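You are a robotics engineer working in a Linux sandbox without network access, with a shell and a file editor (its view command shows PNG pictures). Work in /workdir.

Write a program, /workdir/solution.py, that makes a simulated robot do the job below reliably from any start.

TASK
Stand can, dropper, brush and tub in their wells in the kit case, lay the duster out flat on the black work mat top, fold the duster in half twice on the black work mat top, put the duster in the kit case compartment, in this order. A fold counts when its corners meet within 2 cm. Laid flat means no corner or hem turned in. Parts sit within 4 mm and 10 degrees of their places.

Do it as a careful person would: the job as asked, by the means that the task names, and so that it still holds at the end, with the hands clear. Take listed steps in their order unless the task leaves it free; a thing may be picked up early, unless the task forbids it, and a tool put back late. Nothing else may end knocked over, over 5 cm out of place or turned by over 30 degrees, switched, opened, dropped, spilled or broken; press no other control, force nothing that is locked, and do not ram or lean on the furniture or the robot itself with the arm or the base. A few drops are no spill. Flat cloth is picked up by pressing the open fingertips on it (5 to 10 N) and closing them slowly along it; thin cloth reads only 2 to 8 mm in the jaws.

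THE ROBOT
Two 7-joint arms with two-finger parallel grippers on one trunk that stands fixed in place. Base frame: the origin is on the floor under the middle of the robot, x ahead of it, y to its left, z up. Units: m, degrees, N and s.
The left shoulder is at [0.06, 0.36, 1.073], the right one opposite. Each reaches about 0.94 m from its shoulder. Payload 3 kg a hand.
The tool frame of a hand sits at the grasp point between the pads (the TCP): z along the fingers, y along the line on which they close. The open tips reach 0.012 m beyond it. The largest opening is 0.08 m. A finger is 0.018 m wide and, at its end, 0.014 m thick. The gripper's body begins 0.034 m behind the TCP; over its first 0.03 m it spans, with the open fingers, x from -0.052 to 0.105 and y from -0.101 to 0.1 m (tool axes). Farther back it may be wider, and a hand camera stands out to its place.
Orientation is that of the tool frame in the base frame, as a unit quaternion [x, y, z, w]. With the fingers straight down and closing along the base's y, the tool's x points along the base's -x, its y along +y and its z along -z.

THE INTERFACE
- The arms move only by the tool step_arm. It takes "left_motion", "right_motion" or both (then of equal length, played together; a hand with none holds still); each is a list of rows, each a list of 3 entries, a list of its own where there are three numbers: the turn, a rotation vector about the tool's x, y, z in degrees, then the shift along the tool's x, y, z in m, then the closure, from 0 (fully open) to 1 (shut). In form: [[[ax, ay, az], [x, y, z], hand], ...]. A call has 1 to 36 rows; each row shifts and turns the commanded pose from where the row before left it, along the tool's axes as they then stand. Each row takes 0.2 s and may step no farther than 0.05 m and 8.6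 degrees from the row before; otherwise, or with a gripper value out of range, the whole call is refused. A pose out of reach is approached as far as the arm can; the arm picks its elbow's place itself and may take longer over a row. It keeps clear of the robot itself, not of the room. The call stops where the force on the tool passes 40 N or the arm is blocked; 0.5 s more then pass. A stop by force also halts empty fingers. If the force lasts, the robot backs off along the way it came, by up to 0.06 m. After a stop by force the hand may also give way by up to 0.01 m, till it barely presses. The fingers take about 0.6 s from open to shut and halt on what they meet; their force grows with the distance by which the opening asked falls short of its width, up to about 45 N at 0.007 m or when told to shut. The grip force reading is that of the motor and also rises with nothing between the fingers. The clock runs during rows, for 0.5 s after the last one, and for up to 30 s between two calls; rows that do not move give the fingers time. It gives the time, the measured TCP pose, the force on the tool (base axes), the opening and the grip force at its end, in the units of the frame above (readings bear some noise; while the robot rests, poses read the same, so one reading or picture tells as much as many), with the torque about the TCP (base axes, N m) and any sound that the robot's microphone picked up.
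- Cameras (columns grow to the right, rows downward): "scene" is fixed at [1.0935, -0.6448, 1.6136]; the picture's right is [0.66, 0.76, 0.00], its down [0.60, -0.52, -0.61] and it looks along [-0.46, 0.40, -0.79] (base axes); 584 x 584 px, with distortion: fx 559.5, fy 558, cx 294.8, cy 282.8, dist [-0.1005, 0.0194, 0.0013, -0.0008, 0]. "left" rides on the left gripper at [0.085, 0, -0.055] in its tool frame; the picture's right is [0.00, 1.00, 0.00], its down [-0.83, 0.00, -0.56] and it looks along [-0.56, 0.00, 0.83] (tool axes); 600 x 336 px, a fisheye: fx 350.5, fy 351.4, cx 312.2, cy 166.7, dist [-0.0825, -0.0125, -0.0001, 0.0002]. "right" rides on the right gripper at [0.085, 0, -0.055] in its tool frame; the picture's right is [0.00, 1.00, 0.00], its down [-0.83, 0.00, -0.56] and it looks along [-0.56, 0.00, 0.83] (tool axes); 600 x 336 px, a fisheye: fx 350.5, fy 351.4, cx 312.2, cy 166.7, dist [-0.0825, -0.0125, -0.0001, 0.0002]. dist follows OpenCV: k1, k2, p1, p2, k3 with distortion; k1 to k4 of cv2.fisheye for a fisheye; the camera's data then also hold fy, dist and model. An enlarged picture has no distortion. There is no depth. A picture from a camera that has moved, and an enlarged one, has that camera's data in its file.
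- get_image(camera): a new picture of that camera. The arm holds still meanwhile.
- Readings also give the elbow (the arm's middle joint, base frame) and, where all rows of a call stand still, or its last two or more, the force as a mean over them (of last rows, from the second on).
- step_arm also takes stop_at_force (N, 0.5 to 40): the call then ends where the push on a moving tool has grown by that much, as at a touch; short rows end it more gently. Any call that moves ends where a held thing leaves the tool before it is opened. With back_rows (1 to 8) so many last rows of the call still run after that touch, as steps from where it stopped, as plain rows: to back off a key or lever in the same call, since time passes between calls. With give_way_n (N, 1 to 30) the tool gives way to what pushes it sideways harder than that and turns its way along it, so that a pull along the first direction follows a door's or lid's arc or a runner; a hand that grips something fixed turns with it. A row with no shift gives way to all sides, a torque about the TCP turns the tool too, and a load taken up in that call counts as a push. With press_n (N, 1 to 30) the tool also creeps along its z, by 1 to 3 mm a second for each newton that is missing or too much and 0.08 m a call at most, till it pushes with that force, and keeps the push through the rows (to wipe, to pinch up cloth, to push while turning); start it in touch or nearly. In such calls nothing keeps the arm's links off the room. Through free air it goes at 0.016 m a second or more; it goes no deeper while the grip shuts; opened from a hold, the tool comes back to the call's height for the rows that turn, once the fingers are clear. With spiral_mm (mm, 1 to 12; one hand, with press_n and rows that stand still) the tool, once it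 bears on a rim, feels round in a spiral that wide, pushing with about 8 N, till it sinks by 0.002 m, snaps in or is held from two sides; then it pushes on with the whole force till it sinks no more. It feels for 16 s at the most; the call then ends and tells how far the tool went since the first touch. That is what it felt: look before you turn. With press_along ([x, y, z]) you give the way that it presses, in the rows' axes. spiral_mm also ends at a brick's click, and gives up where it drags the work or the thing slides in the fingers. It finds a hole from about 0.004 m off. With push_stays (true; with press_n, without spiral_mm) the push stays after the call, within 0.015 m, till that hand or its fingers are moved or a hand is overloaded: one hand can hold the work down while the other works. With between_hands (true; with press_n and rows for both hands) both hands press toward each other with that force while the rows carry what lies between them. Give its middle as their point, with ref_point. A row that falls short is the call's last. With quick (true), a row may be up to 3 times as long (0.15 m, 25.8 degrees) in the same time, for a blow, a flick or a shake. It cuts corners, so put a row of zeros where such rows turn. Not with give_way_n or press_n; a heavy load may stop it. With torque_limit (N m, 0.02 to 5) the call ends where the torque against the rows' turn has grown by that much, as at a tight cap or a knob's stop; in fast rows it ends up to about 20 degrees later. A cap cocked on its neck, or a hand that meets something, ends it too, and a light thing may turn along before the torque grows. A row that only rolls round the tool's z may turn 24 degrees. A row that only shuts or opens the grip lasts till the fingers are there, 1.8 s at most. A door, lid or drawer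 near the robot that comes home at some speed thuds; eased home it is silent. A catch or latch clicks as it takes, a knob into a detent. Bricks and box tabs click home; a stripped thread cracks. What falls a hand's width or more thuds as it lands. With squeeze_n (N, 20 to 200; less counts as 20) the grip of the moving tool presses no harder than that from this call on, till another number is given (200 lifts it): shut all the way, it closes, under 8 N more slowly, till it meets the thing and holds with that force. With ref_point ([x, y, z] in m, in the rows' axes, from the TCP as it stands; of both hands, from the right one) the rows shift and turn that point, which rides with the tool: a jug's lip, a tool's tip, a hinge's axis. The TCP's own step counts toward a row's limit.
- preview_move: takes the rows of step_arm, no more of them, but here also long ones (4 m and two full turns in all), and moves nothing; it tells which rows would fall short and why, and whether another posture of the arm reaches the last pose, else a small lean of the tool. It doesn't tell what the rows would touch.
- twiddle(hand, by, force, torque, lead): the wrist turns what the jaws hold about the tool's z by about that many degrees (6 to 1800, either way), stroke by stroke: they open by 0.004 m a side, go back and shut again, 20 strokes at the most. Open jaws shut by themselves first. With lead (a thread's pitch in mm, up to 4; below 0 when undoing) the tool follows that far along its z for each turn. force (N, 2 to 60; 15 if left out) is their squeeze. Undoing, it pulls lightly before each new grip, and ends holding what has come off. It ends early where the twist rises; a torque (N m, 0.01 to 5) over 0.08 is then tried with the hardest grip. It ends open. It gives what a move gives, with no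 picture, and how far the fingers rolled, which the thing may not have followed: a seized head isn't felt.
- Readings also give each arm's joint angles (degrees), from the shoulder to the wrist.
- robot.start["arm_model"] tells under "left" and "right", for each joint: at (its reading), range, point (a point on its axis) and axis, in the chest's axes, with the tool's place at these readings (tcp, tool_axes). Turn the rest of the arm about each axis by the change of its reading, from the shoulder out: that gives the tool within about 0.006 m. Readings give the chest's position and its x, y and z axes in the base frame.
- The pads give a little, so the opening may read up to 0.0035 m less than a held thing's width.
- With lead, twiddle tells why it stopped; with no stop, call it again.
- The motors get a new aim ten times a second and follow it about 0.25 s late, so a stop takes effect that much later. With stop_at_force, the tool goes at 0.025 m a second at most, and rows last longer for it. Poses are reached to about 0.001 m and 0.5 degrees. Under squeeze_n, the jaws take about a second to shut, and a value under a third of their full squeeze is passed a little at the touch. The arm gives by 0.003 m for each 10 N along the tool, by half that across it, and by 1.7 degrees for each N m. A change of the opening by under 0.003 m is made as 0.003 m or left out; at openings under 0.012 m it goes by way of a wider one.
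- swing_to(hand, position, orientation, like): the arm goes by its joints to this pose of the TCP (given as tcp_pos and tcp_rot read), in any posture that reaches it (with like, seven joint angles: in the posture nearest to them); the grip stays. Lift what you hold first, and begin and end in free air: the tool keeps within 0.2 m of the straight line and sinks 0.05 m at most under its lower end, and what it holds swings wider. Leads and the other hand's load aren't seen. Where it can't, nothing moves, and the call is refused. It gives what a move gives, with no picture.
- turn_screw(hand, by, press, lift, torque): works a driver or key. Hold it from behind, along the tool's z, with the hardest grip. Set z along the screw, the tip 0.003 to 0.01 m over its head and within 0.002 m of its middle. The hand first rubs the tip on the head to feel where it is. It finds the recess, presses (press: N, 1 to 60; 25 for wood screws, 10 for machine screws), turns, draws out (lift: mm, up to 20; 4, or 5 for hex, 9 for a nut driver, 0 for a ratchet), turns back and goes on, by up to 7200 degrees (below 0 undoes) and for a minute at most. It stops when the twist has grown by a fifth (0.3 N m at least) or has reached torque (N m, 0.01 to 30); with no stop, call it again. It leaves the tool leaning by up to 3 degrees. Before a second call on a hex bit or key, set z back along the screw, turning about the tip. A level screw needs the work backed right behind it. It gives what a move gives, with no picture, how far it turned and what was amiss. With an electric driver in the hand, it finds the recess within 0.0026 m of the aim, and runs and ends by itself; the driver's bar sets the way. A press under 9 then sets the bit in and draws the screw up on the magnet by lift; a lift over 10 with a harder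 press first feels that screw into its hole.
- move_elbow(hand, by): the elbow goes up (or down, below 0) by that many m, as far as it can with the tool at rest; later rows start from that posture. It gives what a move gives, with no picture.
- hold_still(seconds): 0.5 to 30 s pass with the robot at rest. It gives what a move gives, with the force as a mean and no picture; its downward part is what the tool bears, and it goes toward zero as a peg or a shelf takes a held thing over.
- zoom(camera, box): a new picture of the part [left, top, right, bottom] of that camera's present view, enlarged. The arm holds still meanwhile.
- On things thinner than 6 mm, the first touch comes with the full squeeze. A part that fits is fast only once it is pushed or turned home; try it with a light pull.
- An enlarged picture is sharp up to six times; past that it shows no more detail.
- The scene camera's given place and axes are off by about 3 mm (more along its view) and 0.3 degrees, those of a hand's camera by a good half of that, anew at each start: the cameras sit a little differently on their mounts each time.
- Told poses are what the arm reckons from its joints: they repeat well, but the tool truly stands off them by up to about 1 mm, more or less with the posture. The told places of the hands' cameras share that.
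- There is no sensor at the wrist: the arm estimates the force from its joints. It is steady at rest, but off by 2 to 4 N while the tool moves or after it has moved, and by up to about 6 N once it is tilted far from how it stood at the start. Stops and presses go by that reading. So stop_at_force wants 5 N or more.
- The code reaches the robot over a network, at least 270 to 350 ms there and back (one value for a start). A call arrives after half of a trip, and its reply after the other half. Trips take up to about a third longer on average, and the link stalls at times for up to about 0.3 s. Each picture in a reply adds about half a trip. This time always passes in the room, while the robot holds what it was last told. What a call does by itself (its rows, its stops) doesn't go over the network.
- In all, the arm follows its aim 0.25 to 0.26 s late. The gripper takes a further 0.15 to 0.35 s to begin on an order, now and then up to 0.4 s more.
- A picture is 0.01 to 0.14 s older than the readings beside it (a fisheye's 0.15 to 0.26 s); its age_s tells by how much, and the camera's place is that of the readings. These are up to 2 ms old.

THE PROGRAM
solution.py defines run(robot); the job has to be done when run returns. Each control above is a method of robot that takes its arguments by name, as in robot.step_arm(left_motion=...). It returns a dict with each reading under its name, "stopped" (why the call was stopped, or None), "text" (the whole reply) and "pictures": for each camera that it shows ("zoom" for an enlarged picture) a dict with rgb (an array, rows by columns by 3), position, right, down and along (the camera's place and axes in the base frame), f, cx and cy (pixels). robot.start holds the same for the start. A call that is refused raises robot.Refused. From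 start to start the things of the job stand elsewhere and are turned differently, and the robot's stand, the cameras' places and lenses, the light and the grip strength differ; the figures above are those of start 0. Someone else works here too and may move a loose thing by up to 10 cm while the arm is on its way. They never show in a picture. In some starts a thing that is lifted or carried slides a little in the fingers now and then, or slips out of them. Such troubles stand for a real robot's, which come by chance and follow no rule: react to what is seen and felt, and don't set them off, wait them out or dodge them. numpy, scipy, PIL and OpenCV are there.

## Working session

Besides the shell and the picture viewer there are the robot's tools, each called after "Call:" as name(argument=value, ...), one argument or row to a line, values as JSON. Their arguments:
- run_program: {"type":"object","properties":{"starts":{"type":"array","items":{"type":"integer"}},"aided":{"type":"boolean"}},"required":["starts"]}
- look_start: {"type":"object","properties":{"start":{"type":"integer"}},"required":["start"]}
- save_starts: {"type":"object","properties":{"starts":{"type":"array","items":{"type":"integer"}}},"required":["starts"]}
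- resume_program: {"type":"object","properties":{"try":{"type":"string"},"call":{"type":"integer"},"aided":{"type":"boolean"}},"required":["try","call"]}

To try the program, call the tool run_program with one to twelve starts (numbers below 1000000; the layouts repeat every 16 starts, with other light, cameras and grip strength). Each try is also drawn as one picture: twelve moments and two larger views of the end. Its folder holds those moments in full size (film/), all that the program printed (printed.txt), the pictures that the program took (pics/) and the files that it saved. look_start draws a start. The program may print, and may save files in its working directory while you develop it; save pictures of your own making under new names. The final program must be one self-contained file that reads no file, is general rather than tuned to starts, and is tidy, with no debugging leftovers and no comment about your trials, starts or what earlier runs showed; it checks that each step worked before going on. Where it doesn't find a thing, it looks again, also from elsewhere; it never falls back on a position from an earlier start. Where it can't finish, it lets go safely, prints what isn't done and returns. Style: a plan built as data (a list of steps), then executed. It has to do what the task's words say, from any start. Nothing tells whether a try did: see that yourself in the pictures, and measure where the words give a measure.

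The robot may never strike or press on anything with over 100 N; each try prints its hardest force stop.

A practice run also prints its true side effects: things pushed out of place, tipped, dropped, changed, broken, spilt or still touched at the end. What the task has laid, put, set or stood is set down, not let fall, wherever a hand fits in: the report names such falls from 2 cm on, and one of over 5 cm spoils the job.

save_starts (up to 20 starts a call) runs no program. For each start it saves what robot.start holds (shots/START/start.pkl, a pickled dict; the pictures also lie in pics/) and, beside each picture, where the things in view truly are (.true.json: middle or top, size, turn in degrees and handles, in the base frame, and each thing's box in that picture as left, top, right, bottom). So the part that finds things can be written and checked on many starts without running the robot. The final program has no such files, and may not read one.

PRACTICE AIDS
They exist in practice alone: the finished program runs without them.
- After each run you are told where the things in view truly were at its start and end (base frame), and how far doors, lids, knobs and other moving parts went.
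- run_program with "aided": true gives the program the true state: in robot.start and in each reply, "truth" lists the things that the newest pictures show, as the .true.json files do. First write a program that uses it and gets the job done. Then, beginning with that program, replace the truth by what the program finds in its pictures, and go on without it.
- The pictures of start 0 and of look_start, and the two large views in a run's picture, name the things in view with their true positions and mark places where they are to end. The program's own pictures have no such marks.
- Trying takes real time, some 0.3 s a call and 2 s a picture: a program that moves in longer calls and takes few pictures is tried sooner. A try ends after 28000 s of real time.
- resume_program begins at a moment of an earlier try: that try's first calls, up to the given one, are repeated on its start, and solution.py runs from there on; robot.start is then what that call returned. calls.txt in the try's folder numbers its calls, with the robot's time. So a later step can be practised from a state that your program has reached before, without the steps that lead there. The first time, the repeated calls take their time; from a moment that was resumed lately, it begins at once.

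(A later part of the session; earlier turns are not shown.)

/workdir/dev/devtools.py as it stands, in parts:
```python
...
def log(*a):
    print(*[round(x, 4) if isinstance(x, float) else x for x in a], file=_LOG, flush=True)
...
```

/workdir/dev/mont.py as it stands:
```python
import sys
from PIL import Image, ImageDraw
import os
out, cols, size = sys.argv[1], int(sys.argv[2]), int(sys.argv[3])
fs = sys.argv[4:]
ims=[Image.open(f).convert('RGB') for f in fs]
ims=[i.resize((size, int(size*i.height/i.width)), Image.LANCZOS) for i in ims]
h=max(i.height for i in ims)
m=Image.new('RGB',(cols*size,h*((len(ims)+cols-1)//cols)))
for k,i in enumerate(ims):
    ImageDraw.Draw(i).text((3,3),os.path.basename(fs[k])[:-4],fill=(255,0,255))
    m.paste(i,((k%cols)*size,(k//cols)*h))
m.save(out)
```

Call:
run_program(
  starts=[4,8,20,24,36,40,52,56],
  aided=true,
)

```text
start 4: the program ran to its end; ended at 304 s after 118 calls; force stops 0; side effects: none; picture: runs/032_start4/film.png
truly, at the start (base frame, m): spray can middle [0.896, -0.428, 0.794], turned 105.0 degrees; oil dropper middle [0.709, -0.367, 0.777], turned 77.0 degrees; dusting brush middle [0.78, -0.343, 0.785], turned 126.0 degrees; swab tub middle [0.847, -0.353, 0.779], turned 93.0 degrees; duster middle [0.672, 0.145, 0.756], its own corners [[0.592, 0.24, 0.746], [0.564, 0.058, 0.745], [0.774, 0.051, 0.745], [0.784, 0.231, 0.745]], 54% lying open; black work mat top top [0.73, -0.145, 0.742], turned -90.0 degrees; kit case compartment top [0.675, -0.517, 0.744], turned -90.0 degrees; kit case middle [0.71, -0.517, 0.757], turned -90.0 degrees; rag dish middle [0.674, 0.145, 0.751], turned -92.0 degrees; new battery middle [0.62, 0.288, 0.771], turned -82.0 degrees; thick lens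 middle [0.718, 0.36, 0.85], turned -90.0 degrees; reflector cup middle [0.718, 0.36, 0.833], turned -90.0 degrees; lantern head middle [0.718, 0.36, 0.825], turned -90.0 degrees; light puck middle [0.718, 0.36, 0.826], turned -90.0 degrees
truly, at the end (base frame, m): spray can middle [0.896, -0.428, 0.794], turned 105.0 degrees; oil dropper middle [0.709, -0.367, 0.777], turned 77.0 degrees; dusting brush middle [0.78, -0.343, 0.785], turned 126.0 degrees; swab tub middle [0.847, -0.353, 0.779], turned 93.0 degrees; duster middle [0.709, -0.148, 0.744], its own corners [[0.816, 0.003, 0.743], [0.848, -0.263, 0.743], [0.606, -0.294, 0.743], [0.571, -0.027, 0.743]], 95% lying open; black work mat top top [0.73, -0.145, 0.742], turned -90.0 degrees; kit case compartment top [0.675, -0.517, 0.744], turned -90.0 degrees; new battery middle [0.62, 0.288, 0.771], turned -82.0 degrees; thick lens middle [0.718, 0.36, 0.85], turned -90.0 degrees; reflector cup middle [0.718, 0.36, 0.833], turned -90.0 degrees; lantern head middle [0.718, 0.36, 0.825], turned -90.0 degrees; light puck middle [0.718, 0.36, 0.826], turned -90.0 degrees; rag dish middle [0.674, 0.145, 0.751], turned -92.0 degrees; lantern body middle [0.718, 0.36, 0.769], turned -90.0 degrees; scrap tray middle [0.862, 0.26, 0.755], turned -90.0 degrees; dead battery middle [0.85, 0.47, 0.771], turned -90.0 degrees
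share 0.955

start 8: the program ran to its end; ended at 300 s after 117 calls; force stops 0; side effects: none; picture: runs/032_start8/film.png
truly, at the start (base frame, m): spray can middle [0.843, -0.365, 0.794], turned -91.0 degrees; oil dropper middle [0.934, -0.328, 0.777], turned 92.0 degrees; dusting brush middle [0.694, -0.348, 0.785], turned 26.0 degrees; swab tub middle [0.785, -0.347, 0.779], turned -89.0 degrees; duster middle [0.676, 0.14, 0.756], its own corners [[0.595, 0.234, 0.746], [0.568, 0.053, 0.745], [0.778, 0.045, 0.745], [0.787, 0.226, 0.745]], 54% lying open; black work mat top top [0.73, -0.145, 0.742], turned -90.0 degrees; kit case compartment top [0.675, -0.517, 0.744], turned -90.0 degrees; rag dish middle [0.678, 0.139, 0.751], turned -92.0 degrees; new battery middle [0.62, 0.288, 0.771], turned -82.0 degrees; thick lens middle [0.718, 0.36, 0.85], turned -90.0 degrees; lantern head middle [0.718, 0.36, 0.825], turned -90.0 degrees; lantern body middle [0.718, 0.36, 0.769], turned -90.0 degrees
truly, at the end (base frame, m): spray can middle [0.843, -0.365, 0.794], turned -91.0 degrees; oil dropper middle [0.934, -0.328, 0.777], turned 92.0 degrees; dusting brush middle [0.696, -0.348, 0.785], turned 23.0 degrees; swab tub middle [0.785, -0.347, 0.779], turned -89.0 degrees; duster middle [0.707, -0.132, 0.744], its own corners [[0.825, 0.011, 0.743], [0.845, -0.255, 0.743], [0.584, -0.265, 0.743], [0.587, 0.002, 0.743]], 97% lying open; black work mat top top [0.73, -0.145, 0.742], turned -90.0 degrees; kit case compartment top [0.675, -0.517, 0.744], turned -90.0 degrees; new battery middle [0.62, 0.288, 0.771], turned -82.0 degrees; thick lens middle [0.718, 0.36, 0.85], turned -90.0 degrees; reflector cup middle [0.718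, 0.36, 0.833], turned -90.0 degrees; lantern head middle [0.718, 0.36, 0.825], turned -90.0 degrees; rag dish middle [0.678, 0.139, 0.751], turned -92.0 degrees; lantern body middle [0.718, 0.36, 0.769], turned -90.0 degrees; scrap tray middle [0.862, 0.26, 0.755], turned -90.0 degrees; dead battery middle [0.85, 0.47, 0.771], turned -90.0 degrees
share 0.968

start 20: the program ran to its end; ended at 311 s after 117 calls; force stops 0; side effects: none; picture: runs/032_start20/film.png
truly, at the start (base frame, m): spray can middle [0.896, -0.428, 0.794], turned 105.0 degrees; oil dropper middle [0.709, -0.367, 0.777], turned 77.0 degrees; dusting brush middle [0.78, -0.343, 0.785], turned 126.0 degrees; swab tub middle [0.847, -0.353, 0.779], turned 93.0 degrees; duster middle [0.672, 0.145, 0.756], its own corners [[0.592, 0.24, 0.746], [0.564, 0.058, 0.745], [0.774, 0.051, 0.745], [0.784, 0.231, 0.745]], 54% lying open; black work mat top top [0.73, -0.145, 0.742], turned -90.0 degrees; kit case compartment top [0.675, -0.517, 0.744], turned -90.0 degrees; rag dish middle [0.674, 0.145, 0.751], turned -92.0 degrees; new battery middle [0.62, 0.288, 0.771], turned -82.0 degrees; sponge middle [0.2, -0.67, 0.776]
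truly, at the end (base frame, m): spray can middle [0.896, -0.428, 0.794], turned 105.0 degrees; oil dropper middle [0.709, -0.367, 0.777], turned 77.0 degrees; dusting brush middle [0.78, -0.343, 0.785], turned 126.0 degrees; swab tub middle [0.847, -0.353, 0.779], turned 93.0 degrees; duster middle [0.715, -0.14, 0.745], its own corners [[0.808, 0.018, 0.743], [0.863, -0.245, 0.743], [0.62, -0.292, 0.743], [0.569, -0.029, 0.743]], 94% lying open; black work mat top top [0.73, -0.145, 0.742], turned -90.0 degrees; kit case compartment top [0.675, -0.517, 0.744], turned -90.0 degrees; new battery middle [0.62, 0.288, 0.771], turned -82.0 degrees; thick lens middle [0.718, 0.36, 0.85], turned -90.0 degrees; reflector cup middle [0.718, 0.36, 0.833], turned -90.0 degrees; lantern head middle [0.718, 0.36, 0.825], turned -90.0 degrees; rag dish middle [0.674, 0.145, 0.751], turned -92.0 degrees; lantern body middle [0.718, 0.36, 0.769], turned -90.0 degrees; scrap tray middle [0.862, 0.26, 0.755], turned -90.0 degrees; dead battery middle [0.85, 0.47, 0.771], turned -90.0 degrees
share 0.955

start 24: the program ran to its end; ended at 345 s after 117 calls; force stops 0; side effects: none; picture: runs/032_start24/film.png
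truly, at the start (base frame, m): spray can middle [0.843, -0.365, 0.794], turned -91.0 degrees; oil dropper middle [0.934, -0.328, 0.777], turned 92.0 degrees; dusting brush middle [0.694, -0.348, 0.785], turned 26.0 degrees; swab tub middle [0.785, -0.347, 0.779], turned -89.0 degrees; duster middle [0.676, 0.14, 0.756], its own corners [[0.595, 0.234, 0.746], [0.568, 0.053, 0.745], [0.778, 0.045, 0.745], [0.787, 0.226, 0.745]], 54% lying open; black work mat top top [0.73, -0.145, 0.742], turned -90.0 degrees; kit case compartment top [0.675, -0.517, 0.744], turned -90.0 degrees; rag dish middle [0.678, 0.139, 0.751], turned -92.0 degrees; thick lens middle [0.718, 0.36, 0.85], turned -90.0 degrees; reflector cup middle [0.718, 0.36, 0.833], turned -90.0 degrees; new battery middle [0.62, 0.288, 0.771], turned -82.0 degrees; lantern head middle [0.718, 0.36, 0.825], turned -90.0 degrees; kit case middle [0.71, -0.517, 0.757], turned -90.0 degrees; lantern body middle [0.718, 0.36, 0.769], turned -90.0 degrees; scrap tray middle [0.862, 0.26, 0.755], turned -90.0 degrees
truly, at the end (base frame, m): spray can middle [0.843, -0.365, 0.794], turned -91.0 degrees; oil dropper middle [0.934, -0.328, 0.777], turned 92.0 degrees; dusting brush middle [0.694, -0.348, 0.785], turned 26.0 degrees; swab tub middle [0.788, -0.345, 0.779], turned -89.0 degrees; duster middle [0.689, -0.145, 0.744], its own corners [[0.811, 0.0, 0.743], [0.822, -0.269, 0.743], [0.583, -0.288, 0.743], [0.558, -0.021, 0.743]], 96% lying open; black work mat top top [0.73, -0.145, 0.742], turned -90.0 degrees; kit case compartment top [0.675, -0.517, 0.744], turned -90.0 degrees; new battery middle [0.62, 0.288, 0.771], turned -82.0 degrees; thick lens middle [0.718, 0.36, 0.85], turned -90.0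 degrees; reflector cup middle [0.718, 0.36, 0.833], turned -90.0 degrees; lantern head middle [0.718, 0.36, 0.825], turned -90.0 degrees; rag dish middle [0.678, 0.139, 0.751], turned -92.0 degrees; lantern body middle [0.718, 0.36, 0.769], turned -90.0 degrees; scrap tray middle [0.862, 0.26, 0.755], turned -90.0 degrees; dead battery middle [0.85, 0.47, 0.771], turned -90.0 degrees
share 0.952

start 36: the program ran to its end; ended at 352 s after 116 calls; force stops 0; side effects: none; picture: runs/032_start36/film.png
truly, at the start (base frame, m): spray can middle [0.896, -0.428, 0.794], turned 105.0 degrees; oil dropper middle [0.709, -0.367, 0.777], turned 77.0 degrees; dusting brush middle [0.78, -0.343, 0.785], turned 126.0 degrees; swab tub middle [0.847, -0.353, 0.779], turned 93.0 degrees; duster middle [0.672, 0.145, 0.756], its own corners [[0.592, 0.24, 0.746], [0.564, 0.058, 0.745], [0.774, 0.051, 0.745], [0.784, 0.231, 0.745]], 54% lying open; black work mat top top [0.73, -0.145, 0.742], turned -90.0 degrees; kit case compartment top [0.675, -0.517, 0.744], turned -90.0 degrees; rag dish middle [0.674, 0.145, 0.751], turned -92.0 degrees; new battery middle [0.62, 0.288, 0.771], turned -82.0 degrees; thick lens middle [0.718, 0.36, 0.85], turned -90.0 degrees
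truly, at the end (base frame, m): spray can middle [0.896, -0.428, 0.794], turned 105.0 degrees; oil dropper middle [0.709, -0.367, 0.777], turned 77.0 degrees; dusting brush middle [0.78, -0.343, 0.785], turned 126.0 degrees; swab tub middle [0.847, -0.353, 0.779], turned 93.0 degrees; duster middle [0.701, -0.143, 0.744], its own corners [[0.82, 0.003, 0.743], [0.844, -0.262, 0.743], [0.589, -0.287, 0.743], [0.565, -0.019, 0.743]], 99% lying open; black work mat top top [0.73, -0.145, 0.742], turned -90.0 degrees; kit case compartment top [0.675, -0.517, 0.744], turned -90.0 degrees; new battery middle [0.62, 0.288, 0.771], turned -82.0 degrees; thick lens middle [0.718, 0.36, 0.85], turned -90.0 degrees; lantern head middle [0.718, 0.36, 0.825], turned -90.0 degrees; rag dish middle [0.674, 0.145, 0.751], turned -92.0 degrees; lantern body middle [0.718, 0.36, 0.769], turned -90.0 degrees; scrap tray middle [0.862, 0.26, 0.755], turned -90.0 degrees; dead battery middle [0.85, 0.47, 0.771], turned -90.0 degrees
share 0.979

start 40: the program ran to its end; ended at 285 s after 118 calls; force stops 0; side effects: none; picture: runs/032_start40/film.png
truly, at the start (base frame, m): spray can middle [0.843, -0.365, 0.794], turned -91.0 degrees; oil dropper middle [0.934, -0.328, 0.777], turned 92.0 degrees; dusting brush middle [0.694, -0.348, 0.785], turned 26.0 degrees; swab tub middle [0.785, -0.347, 0.779], turned -89.0 degrees; duster middle [0.676, 0.14, 0.756], its own corners [[0.595, 0.234, 0.746], [0.568, 0.053, 0.745], [0.778, 0.045, 0.745], [0.787, 0.226, 0.745]], 54% lying open; black work mat top top [0.73, -0.145, 0.742], turned -90.0 degrees; kit case compartment top [0.675, -0.517, 0.744], turned -90.0 degrees; rag dish middle [0.678,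 0.139, 0.751], turned -92.0 degrees; new battery middle [0.62, 0.288, 0.771], turned -82.0 degrees; thick lens middle [0.718, 0.36, 0.85], turned -90.0 degrees; reflector cup middle [0.718, 0.36, 0.833], turned -90.0 degrees; lantern head middle [0.718, 0.36, 0.825], turned -90.0 degrees; light puck middle [0.718, 0.36, 0.826], turned -90.0 degrees
truly, at the end (base frame, m): spray can middle [0.843, -0.365, 0.794], turned -91.0 degrees; oil dropper middle [0.934, -0.328, 0.777], turned 92.0 degrees; dusting brush middle [0.694, -0.348, 0.785], turned 26.0 degrees; swab tub middle [0.787, -0.345, 0.779], turned -89.0 degrees; duster middle [0.72, -0.146, 0.745], its own corners [[0.837, 0.0, 0.743], [0.854, -0.269, 0.743], [0.624, -0.288, 0.743], [0.588, -0.022, 0.743]], 93% lying open; black work mat top top [0.73, -0.145, 0.742], turned -90.0 degrees; kit case compartment top [0.675, -0.517, 0.744], turned -90.0 degrees; new battery middle [0.62, 0.288, 0.771], turned -82.0 degrees; thick lens middle [0.718, 0.36, 0.85], turned -90.0 degrees; reflector cup middle [0.718, 0.36, 0.833], turned -90.0 degrees; lantern head middle [0.718, 0.36, 0.825], turned -90.0 degrees; light puck middle [0.718, 0.36, 0.826], turned -90.0 degrees; rag dish middle [0.678, 0.139, 0.751], turned -92.0 degrees; lantern body middle [0.718, 0.36, 0.769], turned -90.0 degrees; scrap tray middle [0.862, 0.26, 0.755], turned -90.0 degrees; dead battery middle [0.85, 0.47, 0.771], turned -90.0 degrees
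share 0.927

start 52: the program ran to its end; ended at 371 s after 116 calls; force stops 0; side effects: none; picture: runs/032_start52/film.png
truly, at the start (base frame, m): spray can middle [0.896, -0.428, 0.794], turned 105.0 degrees; oil dropper middle [0.709, -0.367, 0.777], turned 77.0 degrees; dusting brush middle [0.78, -0.343, 0.785], turned 126.0 degrees; swab tub middle [0.847, -0.353, 0.779], turned 93.0 degrees; duster middle [0.672, 0.145, 0.756], its own corners [[0.592, 0.24, 0.746], [0.564, 0.058, 0.745], [0.774, 0.051, 0.745], [0.784, 0.231, 0.745]], 54% lying open; black work mat top top [0.73, -0.145, 0.742], turned -90.0 degrees; kit case compartment top [0.675, -0.517, 0.744], turned -90.0 degrees; rag dish middle [0.674, 0.145, 0.751], turned -92.0 degrees; new battery middle [0.62, 0.288, 0.771], turned -82.0 degrees; thick lens middle [0.718, 0.36, 0.85], turned -90.0 degrees; kit case middle [0.71, -0.517, 0.757], turned -90.0 degrees; reflector cup middle [0.718, 0.36, 0.833], turned -90.0 degrees; lantern head middle [0.718, 0.36, 0.825], turned -90.0 degrees; light puck middle [0.718, 0.36, 0.826], turned -90.0 degrees
truly, at the end (base frame, m): spray can middle [0.896, -0.428, 0.794], turned 105.0 degrees; oil dropper middle [0.709, -0.367, 0.777], turned 77.0 degrees; dusting brush middle [0.78, -0.343, 0.785], turned 126.0 degrees; swab tub middle [0.847, -0.353, 0.779], turned 93.0 degrees; duster middle [0.716, -0.14, 0.745], its own corners [[0.829, -0.002, 0.743], [0.834, -0.266, 0.743], [0.598, -0.275, 0.743], [0.598, -0.005, 0.743]], 88% lying open; black work mat top top [0.73, -0.145, 0.742], turned -90.0 degrees; kit case compartment top [0.675, -0.517, 0.744], turned -90.0 degrees; new battery middle [0.62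, 0.288, 0.771], turned -82.0 degrees; thick lens middle [0.718, 0.36, 0.85], turned -90.0 degrees; reflector cup middle [0.718, 0.36, 0.833], turned -90.0 degrees; lantern head middle [0.718, 0.36, 0.825], turned -90.0 degrees; light puck middle [0.718, 0.36, 0.826], turned -90.0 degrees; rag dish middle [0.674, 0.145, 0.751], turned -92.0 degrees; lantern body middle [0.718, 0.36, 0.769], turned -90.0 degrees; scrap tray middle [0.862, 0.26, 0.755], turned -90.0 degrees; dead battery middle [0.85, 0.47, 0.771], turned -90.0 degrees
share 0.9

start 56: the program ran to its end; ended at 288 s after 116 calls; force stops 0; side effects: none; picture: runs/032_start56/film.png
truly, at the start (base frame, m): spray can middle [0.843, -0.365, 0.794], turned -91.0 degrees; oil dropper middle [0.934, -0.328, 0.777], turned 92.0 degrees; dusting brush middle [0.694, -0.348, 0.785], turned 26.0 degrees; swab tub middle [0.785, -0.347, 0.779], turned -89.0 degrees; duster middle [0.676, 0.14, 0.756], its own corners [[0.595, 0.234, 0.746], [0.568, 0.053, 0.745], [0.778, 0.045, 0.745], [0.787, 0.226, 0.745]], 54% lying open; black work mat top top [0.73, -0.145, 0.742], turned -90.0 degrees; kit case compartment top [0.675, -0.517, 0.744], turned -90.0 degrees; rag dish middle [0.678, 0.139, 0.751], turned -92.0 degrees; thick lens middle [0.718, 0.36, 0.85], turned -90.0 degrees; new battery middle [0.62, 0.288, 0.771], turned -82.0 degrees; reflector cup middle [0.718, 0.36, 0.833], turned -90.0 degrees; lantern head middle [0.718, 0.36, 0.825], turned -90.0 degrees; lantern body middle [0.718, 0.36, 0.769], turned -90.0 degrees; scrap tray middle [0.862, 0.26, 0.755], turned -90.0 degrees; kit case middle [0.71, -0.517, 0.757], turned -90.0 degrees
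truly, at the end (base frame, m): spray can middle [0.843, -0.365, 0.794], turned -91.0 degrees; oil dropper middle [0.934, -0.328, 0.777], turned 92.0 degrees; dusting brush middle [0.693, -0.346, 0.785], turned 24.0 degrees; swab tub middle [0.785, -0.347, 0.779], turned -89.0 degrees; duster middle [0.713, -0.14, 0.744], its own corners [[0.855, -0.013, 0.743], [0.839, -0.276, 0.743], [0.577, -0.263, 0.743], [0.6, 0.004, 0.743]], 98% lying open; black work mat top top [0.73, -0.145, 0.742], turned -90.0 degrees; kit case compartment top [0.675, -0.517, 0.744], turned -90.0 degrees; new battery middle [0.62, 0.288, 0.771], turned -82.0 degrees; thick lens middle [0.718, 0.36, 0.85], turned -90.0 degrees; lantern head middle [0.718, 0.36, 0.825], turned -90.0 degrees; rag dish middle [0.678, 0.139, 0.751], turned -92.0 degrees; lantern body middle [0.718, 0.36, 0.769], turned -90.0 degrees; scrap tray middle [0.862, 0.26, 0.755], turned -90.0 degrees; dead battery middle [0.85, 0.47, 0.771], turned -90.0 degrees
share 0.996
```

```bash
cd /workdir; for r in runs/032_*; do echo $r $(grep -o '^#[0-9]* t=[0-9.]* real=[0-9]*' $r/log.txt | tail -1) $(stat -c %y $r/film.png | cut -c12-19); done; cat > dev/t_q2.py <<'E'
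import json, glob, numpy as np, sys
from scipy.spatial.transform import Rotation as R
rows=[]
for f in sorted(glob.glob('/workdir/runs/032_*/log.txt')):
    for l in open(f):
        if l.startswith('REC'):
            r=json.loads(l[4:]); n=np.array(r['n']); C=np.array(r['C']); C1=np.array(r['C1']); g=np.array(r['tcp_pos2'])
            d=(C1-C)@n; tilt=[np.degrees(R.from_quat(r[f'tcp_rot{m}']).apply([0,0,1])@n) for m in range(3)]
            ax=np.cross([0,0,1],n); T=[np.array(r[f'wrist_torque{m}'])@ax for m in range(3)]
            tip0=np.array(r['tcp_pos1'])
            rows.append((f.split('/')[-2][9:],r['k'],r['h'][0],r['gap'],r['f'],int(r['gw']),r['roll'],*np.round(tilt,2),*np.round(T,2),round(r['wrist_force1'][2],1),round((g-np.array(r['aim']))@n*1e3),*np.round(d*1e3).astype(int),round((d.sum()-2*(g-tip0)@n)*1e3),round(r['width2']*1e3,1)))
import pickle; pickle.dump(rows,open('/tmp/rows.pk','wb'))
A=np.array([r[3:] for r in rows],float); H=np.array([r[2] for r in rows])
gap,f,gw,roll,t0,t1,t2,T0,T1,T2,F,dg,d0,d1,asym,w=A.T
for G in (.03,.04,.06):
  for FF in (7,12,20):
    m=(gap==G)&(f==FF)&(gw==0); o=np.argsort(t1[m])
    print(G,FF,' '.join(f'{a:.1f}{h}:{b:.0f}{"!" if ww<1 else ""}' for a,b,ww,h in zip(t1[m][o],asym[m][o],w[m][o],H[m][o])))
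m=gw==1; print('gw',' '.join(f'{g},{ff:.0f},{a0:.1f}>{a:.1f}:{b:.0f}' for g,ff,a0,a,b in zip(gap[m],f[m],t0[m],t1[m],asym[m])))
m=(gw==0)&(w>1)
print(np.corrcoef([asym[m]/gap[m],t0[m],t1[m],t2[m],T1[m],(T1-T0)[m],roll[m]])[0].round(2))
for r in rows[:20]: print(*r)
E
python3 dev/t_q2.py
```

```text
runs/032_start20 #116 t=310.6 real=1407 00:00:00
runs/032_start24 #116 t=344.8 real=1577 00:00:00
runs/032_start36 #115 t=350.9 real=1462 00:00:00
runs/032_start4 #117 t=303.1 real=1372 00:00:00
runs/032_start40 #117 t=284.2 real=1235 00:00:00
runs/032_start52 #115 t=369.9 real=1615 00:00:00
runs/032_start56 #115 t=287.7 real=1318 00:00:00
runs/032_start8 #116 t=299.0 real=1403 00:00:00
0.03 7 -1.1l:4 -0.7l:0 -0.7l:-8 -0.5r:-6 -0.1r:-1! -0.0l:1 -0.0r:8 0.0l:8! 0.0l:5! 0.1r:-8 0.1l:16 0.2r:-1 0.2r:10 0.2l:21! 0.9r:4 0.9l:-16 0.9r:14 1.0r:-2
0.03 12 -0.4l:15 -0.4l:-11 -0.4l:0 -0.3r:5! -0.2l:2 -0.0l:21 0.0r:2 0.1l:-7 0.1r:4 0.2l:-1 0.2r:-2 0.2r:7 0.3r:20 0.4r:4 0.5l:-22 0.6r:-7! 0.9r:0 1.5l:18!
0.03 20 0.2r:2 0.2l:11 0.4r:-6! 0.6l:24!
0.04 7 -0.9r:0 -0.7l:2 -0.6l:7 -0.4l:1 -0.3l:-2 -0.0l:16 0.0r:0 -0.0l:21 0.0r:-1 0.1l:12 0.1r:11 0.1l:4 0.2r:-1 0.2r:6 0.2r:0 0.2l:-2 0.2r:17 0.2r:5 0.3r:1 0.9l:9
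0.04 12 -0.4r:-22 -0.3r:19 -0.3r:-2 -0.0l:27 0.2l:1 0.6r:1 0.6r:-1 0.7l:14 0.8l:8 2.7l:9
0.04 20 -0.2l:16 -0.1r:12 -0.0r:7 -0.0l:11 0.1r:8 0.1l:0 0.1l:-5 0.1l:9 0.1r:2 0.1l:10 0.2r:18 0.2r:5 0.2l:6 0.2l:6 0.2r:3 0.2r:9 0.2r:3 0.3r:3! 0.5l:11 0.6l:21 0.6l:8 1.0r:1!
0.06 7 -1.0r:-5! -0.4r:5 -0.0l:11 -0.0r:-2 0.0l:9 0.0l:10 0.1l:7 0.1r:11 0.1l:4 0.1r:-5 0.2l:11 0.2r:-2!
0.06 12 -0.2l:6 -0.2l:22 -0.1r:22 -0.1l:19 0.0r:-19 0.1l:5 0.1r:-1 0.1l:11 0.2r:2 0.2r:-2 0.2r:8 0.6l:6
0.06 20 -0.7r:-3! -0.1l:7 0.0l:8 -0.0r:-3 0.1r:12 0.1r:-4 0.1l:1 0.1r:1 0.1l:21 0.1l:30 0.2r:-5 0.2l:4
gw 0.03,7,0.9>0.8:26 0.03,7,-0.3>0.0:-10 0.04,7,0.0>0.0:7 0.04,7,-0.9>-0.4:0 0.06,7,1.9>1.3:13 0.06,7,1.2>0.4:1 0.04,12,-0.1>0.2:0 0.04,12,-0.1>0.2:12 0.04,7,-0.5>0.1:8 0.04,7,-1.1>-0.7:-7 0.06,7,-0.1>-0.0:20 0.06,7,0.0>0.9:-2 0.03,7,1.1>0.8:0 0.03,7,0.0>0.1:-2 0.03,12,0.1>0.1:-1 0.03,12,0.2>0.1:3 0.04,20,-0.1>0.0:4 0.04,20,-0.4>0.1:1 0.03,7,-1.1>-0.6:-4 0.03,7,-1.0>-0.6:-5 0.03,12,0.1>0.2:6 0.03,12,-0.2>0.3:-5 0.03,7,-1.3>-0.5:12 0.03,7,0.1>0.2:6 0.04,20,0.2>0.0:15 0.04,20,-0.4>0.1:13 0.04,12,-1.2>-0.3:9 0.04,12,0.1>0.2:4 0.06,7,-1.1>-1.1:14 0.06,7,0.7>1.1:-1 0.04,7,0.1>0.1:-4 0.04,7,0.1>-0.2:-3
[1.   0.06 0.07 0.08 0.07 0.12 0.12]
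20 0 l 0.04 7.0 0 -1.0 -1.21 -0.65 -0.81 0.01 -0.19 -0.05 7.3 1 18 -16 2 2.3
20 0 r 0.04 7.0 0 0.0 -0.24 0.0 0.32 0.48 0.48 0.5 6.0 1 18 -17 0 2.2
20 1 l 0.03 20.0 0 0.0 -0.0 0.24 0.65 -0.09 0.16 -0.02 20.5 3 17 -4 11 2.3
20 1 r 0.03 20.0 0 0.0 0.0 0.16 0.41 0.31 0.66 0.55 21.0 3 15 -10 2 2.3
20 2 l 0.03 7.0 0 1.0 1.05 0.89 1.05 -0.07 0.07 -0.0 7.0 1 10 -25 -16 2.0
20 2 r 0.03 7.0 0 1.0 1.13 0.89 1.22 0.27 0.45 0.28 6.8 1 14 -9 4 2.0
20 3 l 0.04 12.0 0 1.0 0.9 0.65 0.89 -0.13 0.15 0.07 11.5 1 15 0 14 8.5
20 3 r 0.04 12.0 0 -1.0 -0.97 -0.32 -0.65 0.28 -0.06 0.13 11.0 2 14 -15 -2 2.2
20 4 l 0.06 20.0 0 0.0 0.0 0.08 0.24 -0.03 0.31 0.1 21.4 1 23 -21 1 7.7
20 4 r 0.06 20.0 0 -1.0 -1.06 0.07 -0.08 0.34 -0.01 0.14 21.0 4 40 -24 12 3.1
20 5 l 0.06 12.0 0 0.0 0.08 0.15 0.21 -0.08 0.13 -0.04 12.5 1 25 -13 11 3.1
20 5 r 0.06 12.0 0 0.0 0.07 0.16 0.24 0.23 0.37 0.55 10.9 1 30 -28 2 2.5
20 6 l 0.06 12.0 0 -1.0 -0.8 -0.06 -0.49 -0.01 -0.21 0.1 12.2 2 27 -8 19 2.5
20 6 r 0.06 12.0 0 0.0 0.09 0.09 0.39 0.21 0.34 0.34 11.2 2 22 -22 -1 8.8
20 7 l 0.03 7.0 1 1.0 0.88 0.81 0.64 0.18 0.32 0.28 5.7 1 16 9 26 0.0
20 7 r 0.03 7.0 1 0.0 -0.3 0.01 0.33 0.4 0.36 0.56 8.4 1 5 -15 -10 2.2
20 8 l 0.04 20.0 0 1.0 1.14 0.49 0.89 0.15 0.66 0.36 19.7 1 17 -7 11 2.3
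20 8 r 0.04 20.0 0 0.0 -0.18 0.22 0.31 0.24 0.41 0.34 20.2 3 17 -12 3 2.2
20 9 l 0.04 7.0 1 0.0 0.01 0.01 -0.05 0.05 0.1 0.06 6.2 1 18 -11 7 2.3
20 9 r 0.04 7.0 1 -1.0 -0.9 -0.41 -0.47 0.1 -0.06 0.12 6.6 1 12 -11 0 2.2
```

```bash
cd /workdir; cat >> dev/t_q2.py <<'E'
print('k=0')
for r in rows:
    if r[1]==0: print(*r)
print('lengths before')
for f in sorted(glob.glob('/workdir/runs/032_*/log.txt')):
    L=[json.loads(l[4:]) for l in open(f) if l.startswith('REC')]
    for h in ('left','right'): print(f.split('/')[-2][9:],h[0],[round(np.linalg.norm(np.subtract(*r['C']))*1e3) for r in L if r['h']==h], [round((np.sum(r['C1'],0)-2*np.array(r['tcp_pos2']))@r['n']*1e3) for r in L if r['h']==h])
E
python3 dev/t_q2.py | sed -n '/k=0/,$p'; ls runs/032_start20/pics | grep png | head -20 | tr '\n' ' '; python3 dev/mont.py /tmp/m.png 4 400 $(for s in 4 8 20 24 36 40 52 56; do ls runs/032_start$s/pics/*_left.png | sed -n 2p;  ls runs/032_start$s/pics/*_right.png | sed -n 2p; done)
```

```text
k=0
20 0 l 0.04 7.0 0 -1.0 -1.21 -0.65 -0.81 0.01 -0.19 -0.05 7.3 1 18 -16 2 2.3
20 0 r 0.04 7.0 0 0.0 -0.24 0.0 0.32 0.48 0.48 0.5 6.0 1 18 -17 0 2.2
24 0 l 0.06 7.0 1 0.0 1.88 1.31 1.71 0.19 0.31 0.01 7.4 0 23 -9 13 2.2
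24 0 r 0.06 7.0 1 1.0 1.21 0.41 0.89 0.07 0.12 0.01 6.8 1 30 -28 1 2.5
36 0 l 0.04 20.0 0 0.0 0.24 0.16 0.48 0.14 0.4 0.25 19.7 2 22 -15 6 2.8
36 0 r 0.04 20.0 0 0.0 -0.16 0.16 0.24 0.15 0.29 0.06 18.9 3 20 -13 5 8.1
4 0 l 0.04 7.0 0 0.0 0.16 0.16 0.24 -0.04 0.09 -0.1 6.9 1 14 -15 -2 2.6
4 0 r 0.04 7.0 0 0.0 0.32 0.32 0.57 0.01 0.14 0.15 6.4 1 26 -24 1 2.4
40 0 l 0.03 7.0 0 -1.0 -1.13 -0.65 -0.81 -0.26 -0.06 -0.09 5.9 2 10 -16 -8 1.8
40 0 r 0.03 7.0 0 -1.0 -0.73 -0.49 -0.24 -0.03 -0.17 -0.06 5.5 1 11 -17 -6 2.1
52 0 l 0.06 12.0 0 0.0 0.24 0.08 0.24 0.07 0.24 0.16 12.0 1 31 -25 5 3.0
52 0 r 0.06 12.0 0 0.0 0.0 0.24 0.32 -0.34 -0.04 -0.19 11.9 2 35 -26 8 2.7
56 0 l 0.04 20.0 0 1.0 1.22 0.57 1.3 0.0 0.37 0.19 19.2 1 22 -14 8 2.4
56 0 r 0.04 20.0 0 0.0 -0.0 0.08 0.57 0.14 0.45 0.48 20.2 2 20 -13 8 8.4
8 0 l 0.04 20.0 0 0.0 0.0 0.08 0.41 -0.15 0.17 -0.02 19.5 3 24 -13 9 2.2
8 0 r 0.04 20.0 0 0.0 0.0 0.09 0.41 0.07 0.3 0.25 20.3 3 20 -16 2 2.2
lengths before
20 l [265, 251, 254, 242, 251, 241, 241, 236, 252, 254] [3, 11, -25, 18, 10, 6, 5, 28, -3, 0]
20 r [270, 266, 265, 260, 263, 265, 261, 255, 257, 255] [2, 2, -4, -2, 18, -4, -15, -9, -12, -6]
24 l [260, 254, 253, 251, 252, 254, 241, 252, 252, 247] [10, -3, 7, 7, 7, -14, 11, 11, -20, 8]
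24 r [267, 262, 251, 259, 241, 241, 244, 253, 250, 233] [-5, -9, 19, -9, 14, -10, 21, -12, -9, 1]
36 l [261, 256, 255, 257, 250, 251, 231, 241, 244, 254] [9, 3, -15, 1, 13, 3, 25, 5, 27, 4]
36 r [270, 260, 263, 254, 264, 262, 264, 261, 256, 257] [8, -1, -11, -3, 10, 1, -1, -1, -2, 6]
4 l [264, 262, 260, 261, 258, 256, 255, 239, 248, 249] [8, 7, 7, 5, 7, 5, 1, 11, 3, 5]
4 r [270, 263, 263, 256, 259, 259, 257, 247, 247, 244] [12, 12, 10, -7, 6, -3, -9, 10, -3, -1]
40 l [261, 254, 256, 247, 257, 254, 256, 258, 256, 255] [0, 4, 7, 10, 10, 0, -1, 10, 0, 9]
40 r [269, 265, 264, 234, 253, 255, 250, 241, 242, 223] [1, -2, 4, -26, 1, 0, -12, -18, 12, -13]
52 l [266, 239, 239, 239, 248, 235, 243, 242, 227, 231] [-7, 7, 12, 23, 1, 4, 5, 13, 14, 11]
52 r [269, 267, 241, 246, 241, 241, 242, 240, 241, 244] [-6, -18, 14, 10, 10, 6, 5, 10, 10, 11]
56 l [266, 256, 257, 231, 241, 252, 239, 251, 256, 254] [4, -11, -27, 26, 10, 7, 5, 16, 4, 14]
56 r [270, 264, 264, 262, 262, 264, 265, 263, 263, 262] [1, -3, -5, -2, -2, 0, -12, 1, -7, -3]
8 l [264, 258, 260, 255, 252, 254, 229, 240, 249, 229] [11, 3, 6, 11, 6, -27, 23, 32, -8, 33]
8 r [268, 260, 261, 258, 263, 263, 260, 257, 254, 262] [5, -4, 1, 4, 7, -3, 5, -1, -1, -1]
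000_left.png 000_right.png 000_scene.png 004_zoom.png 019_zoom.png 035_zoom.png 042_left.png 043_right.png 047_right.png 053_left.png 054_right.png 058_right.png 064_left.png 065_right.png 069_right.png 076_left.png 077_right.png 081_right.png 087_left.png 088_right.png 
```

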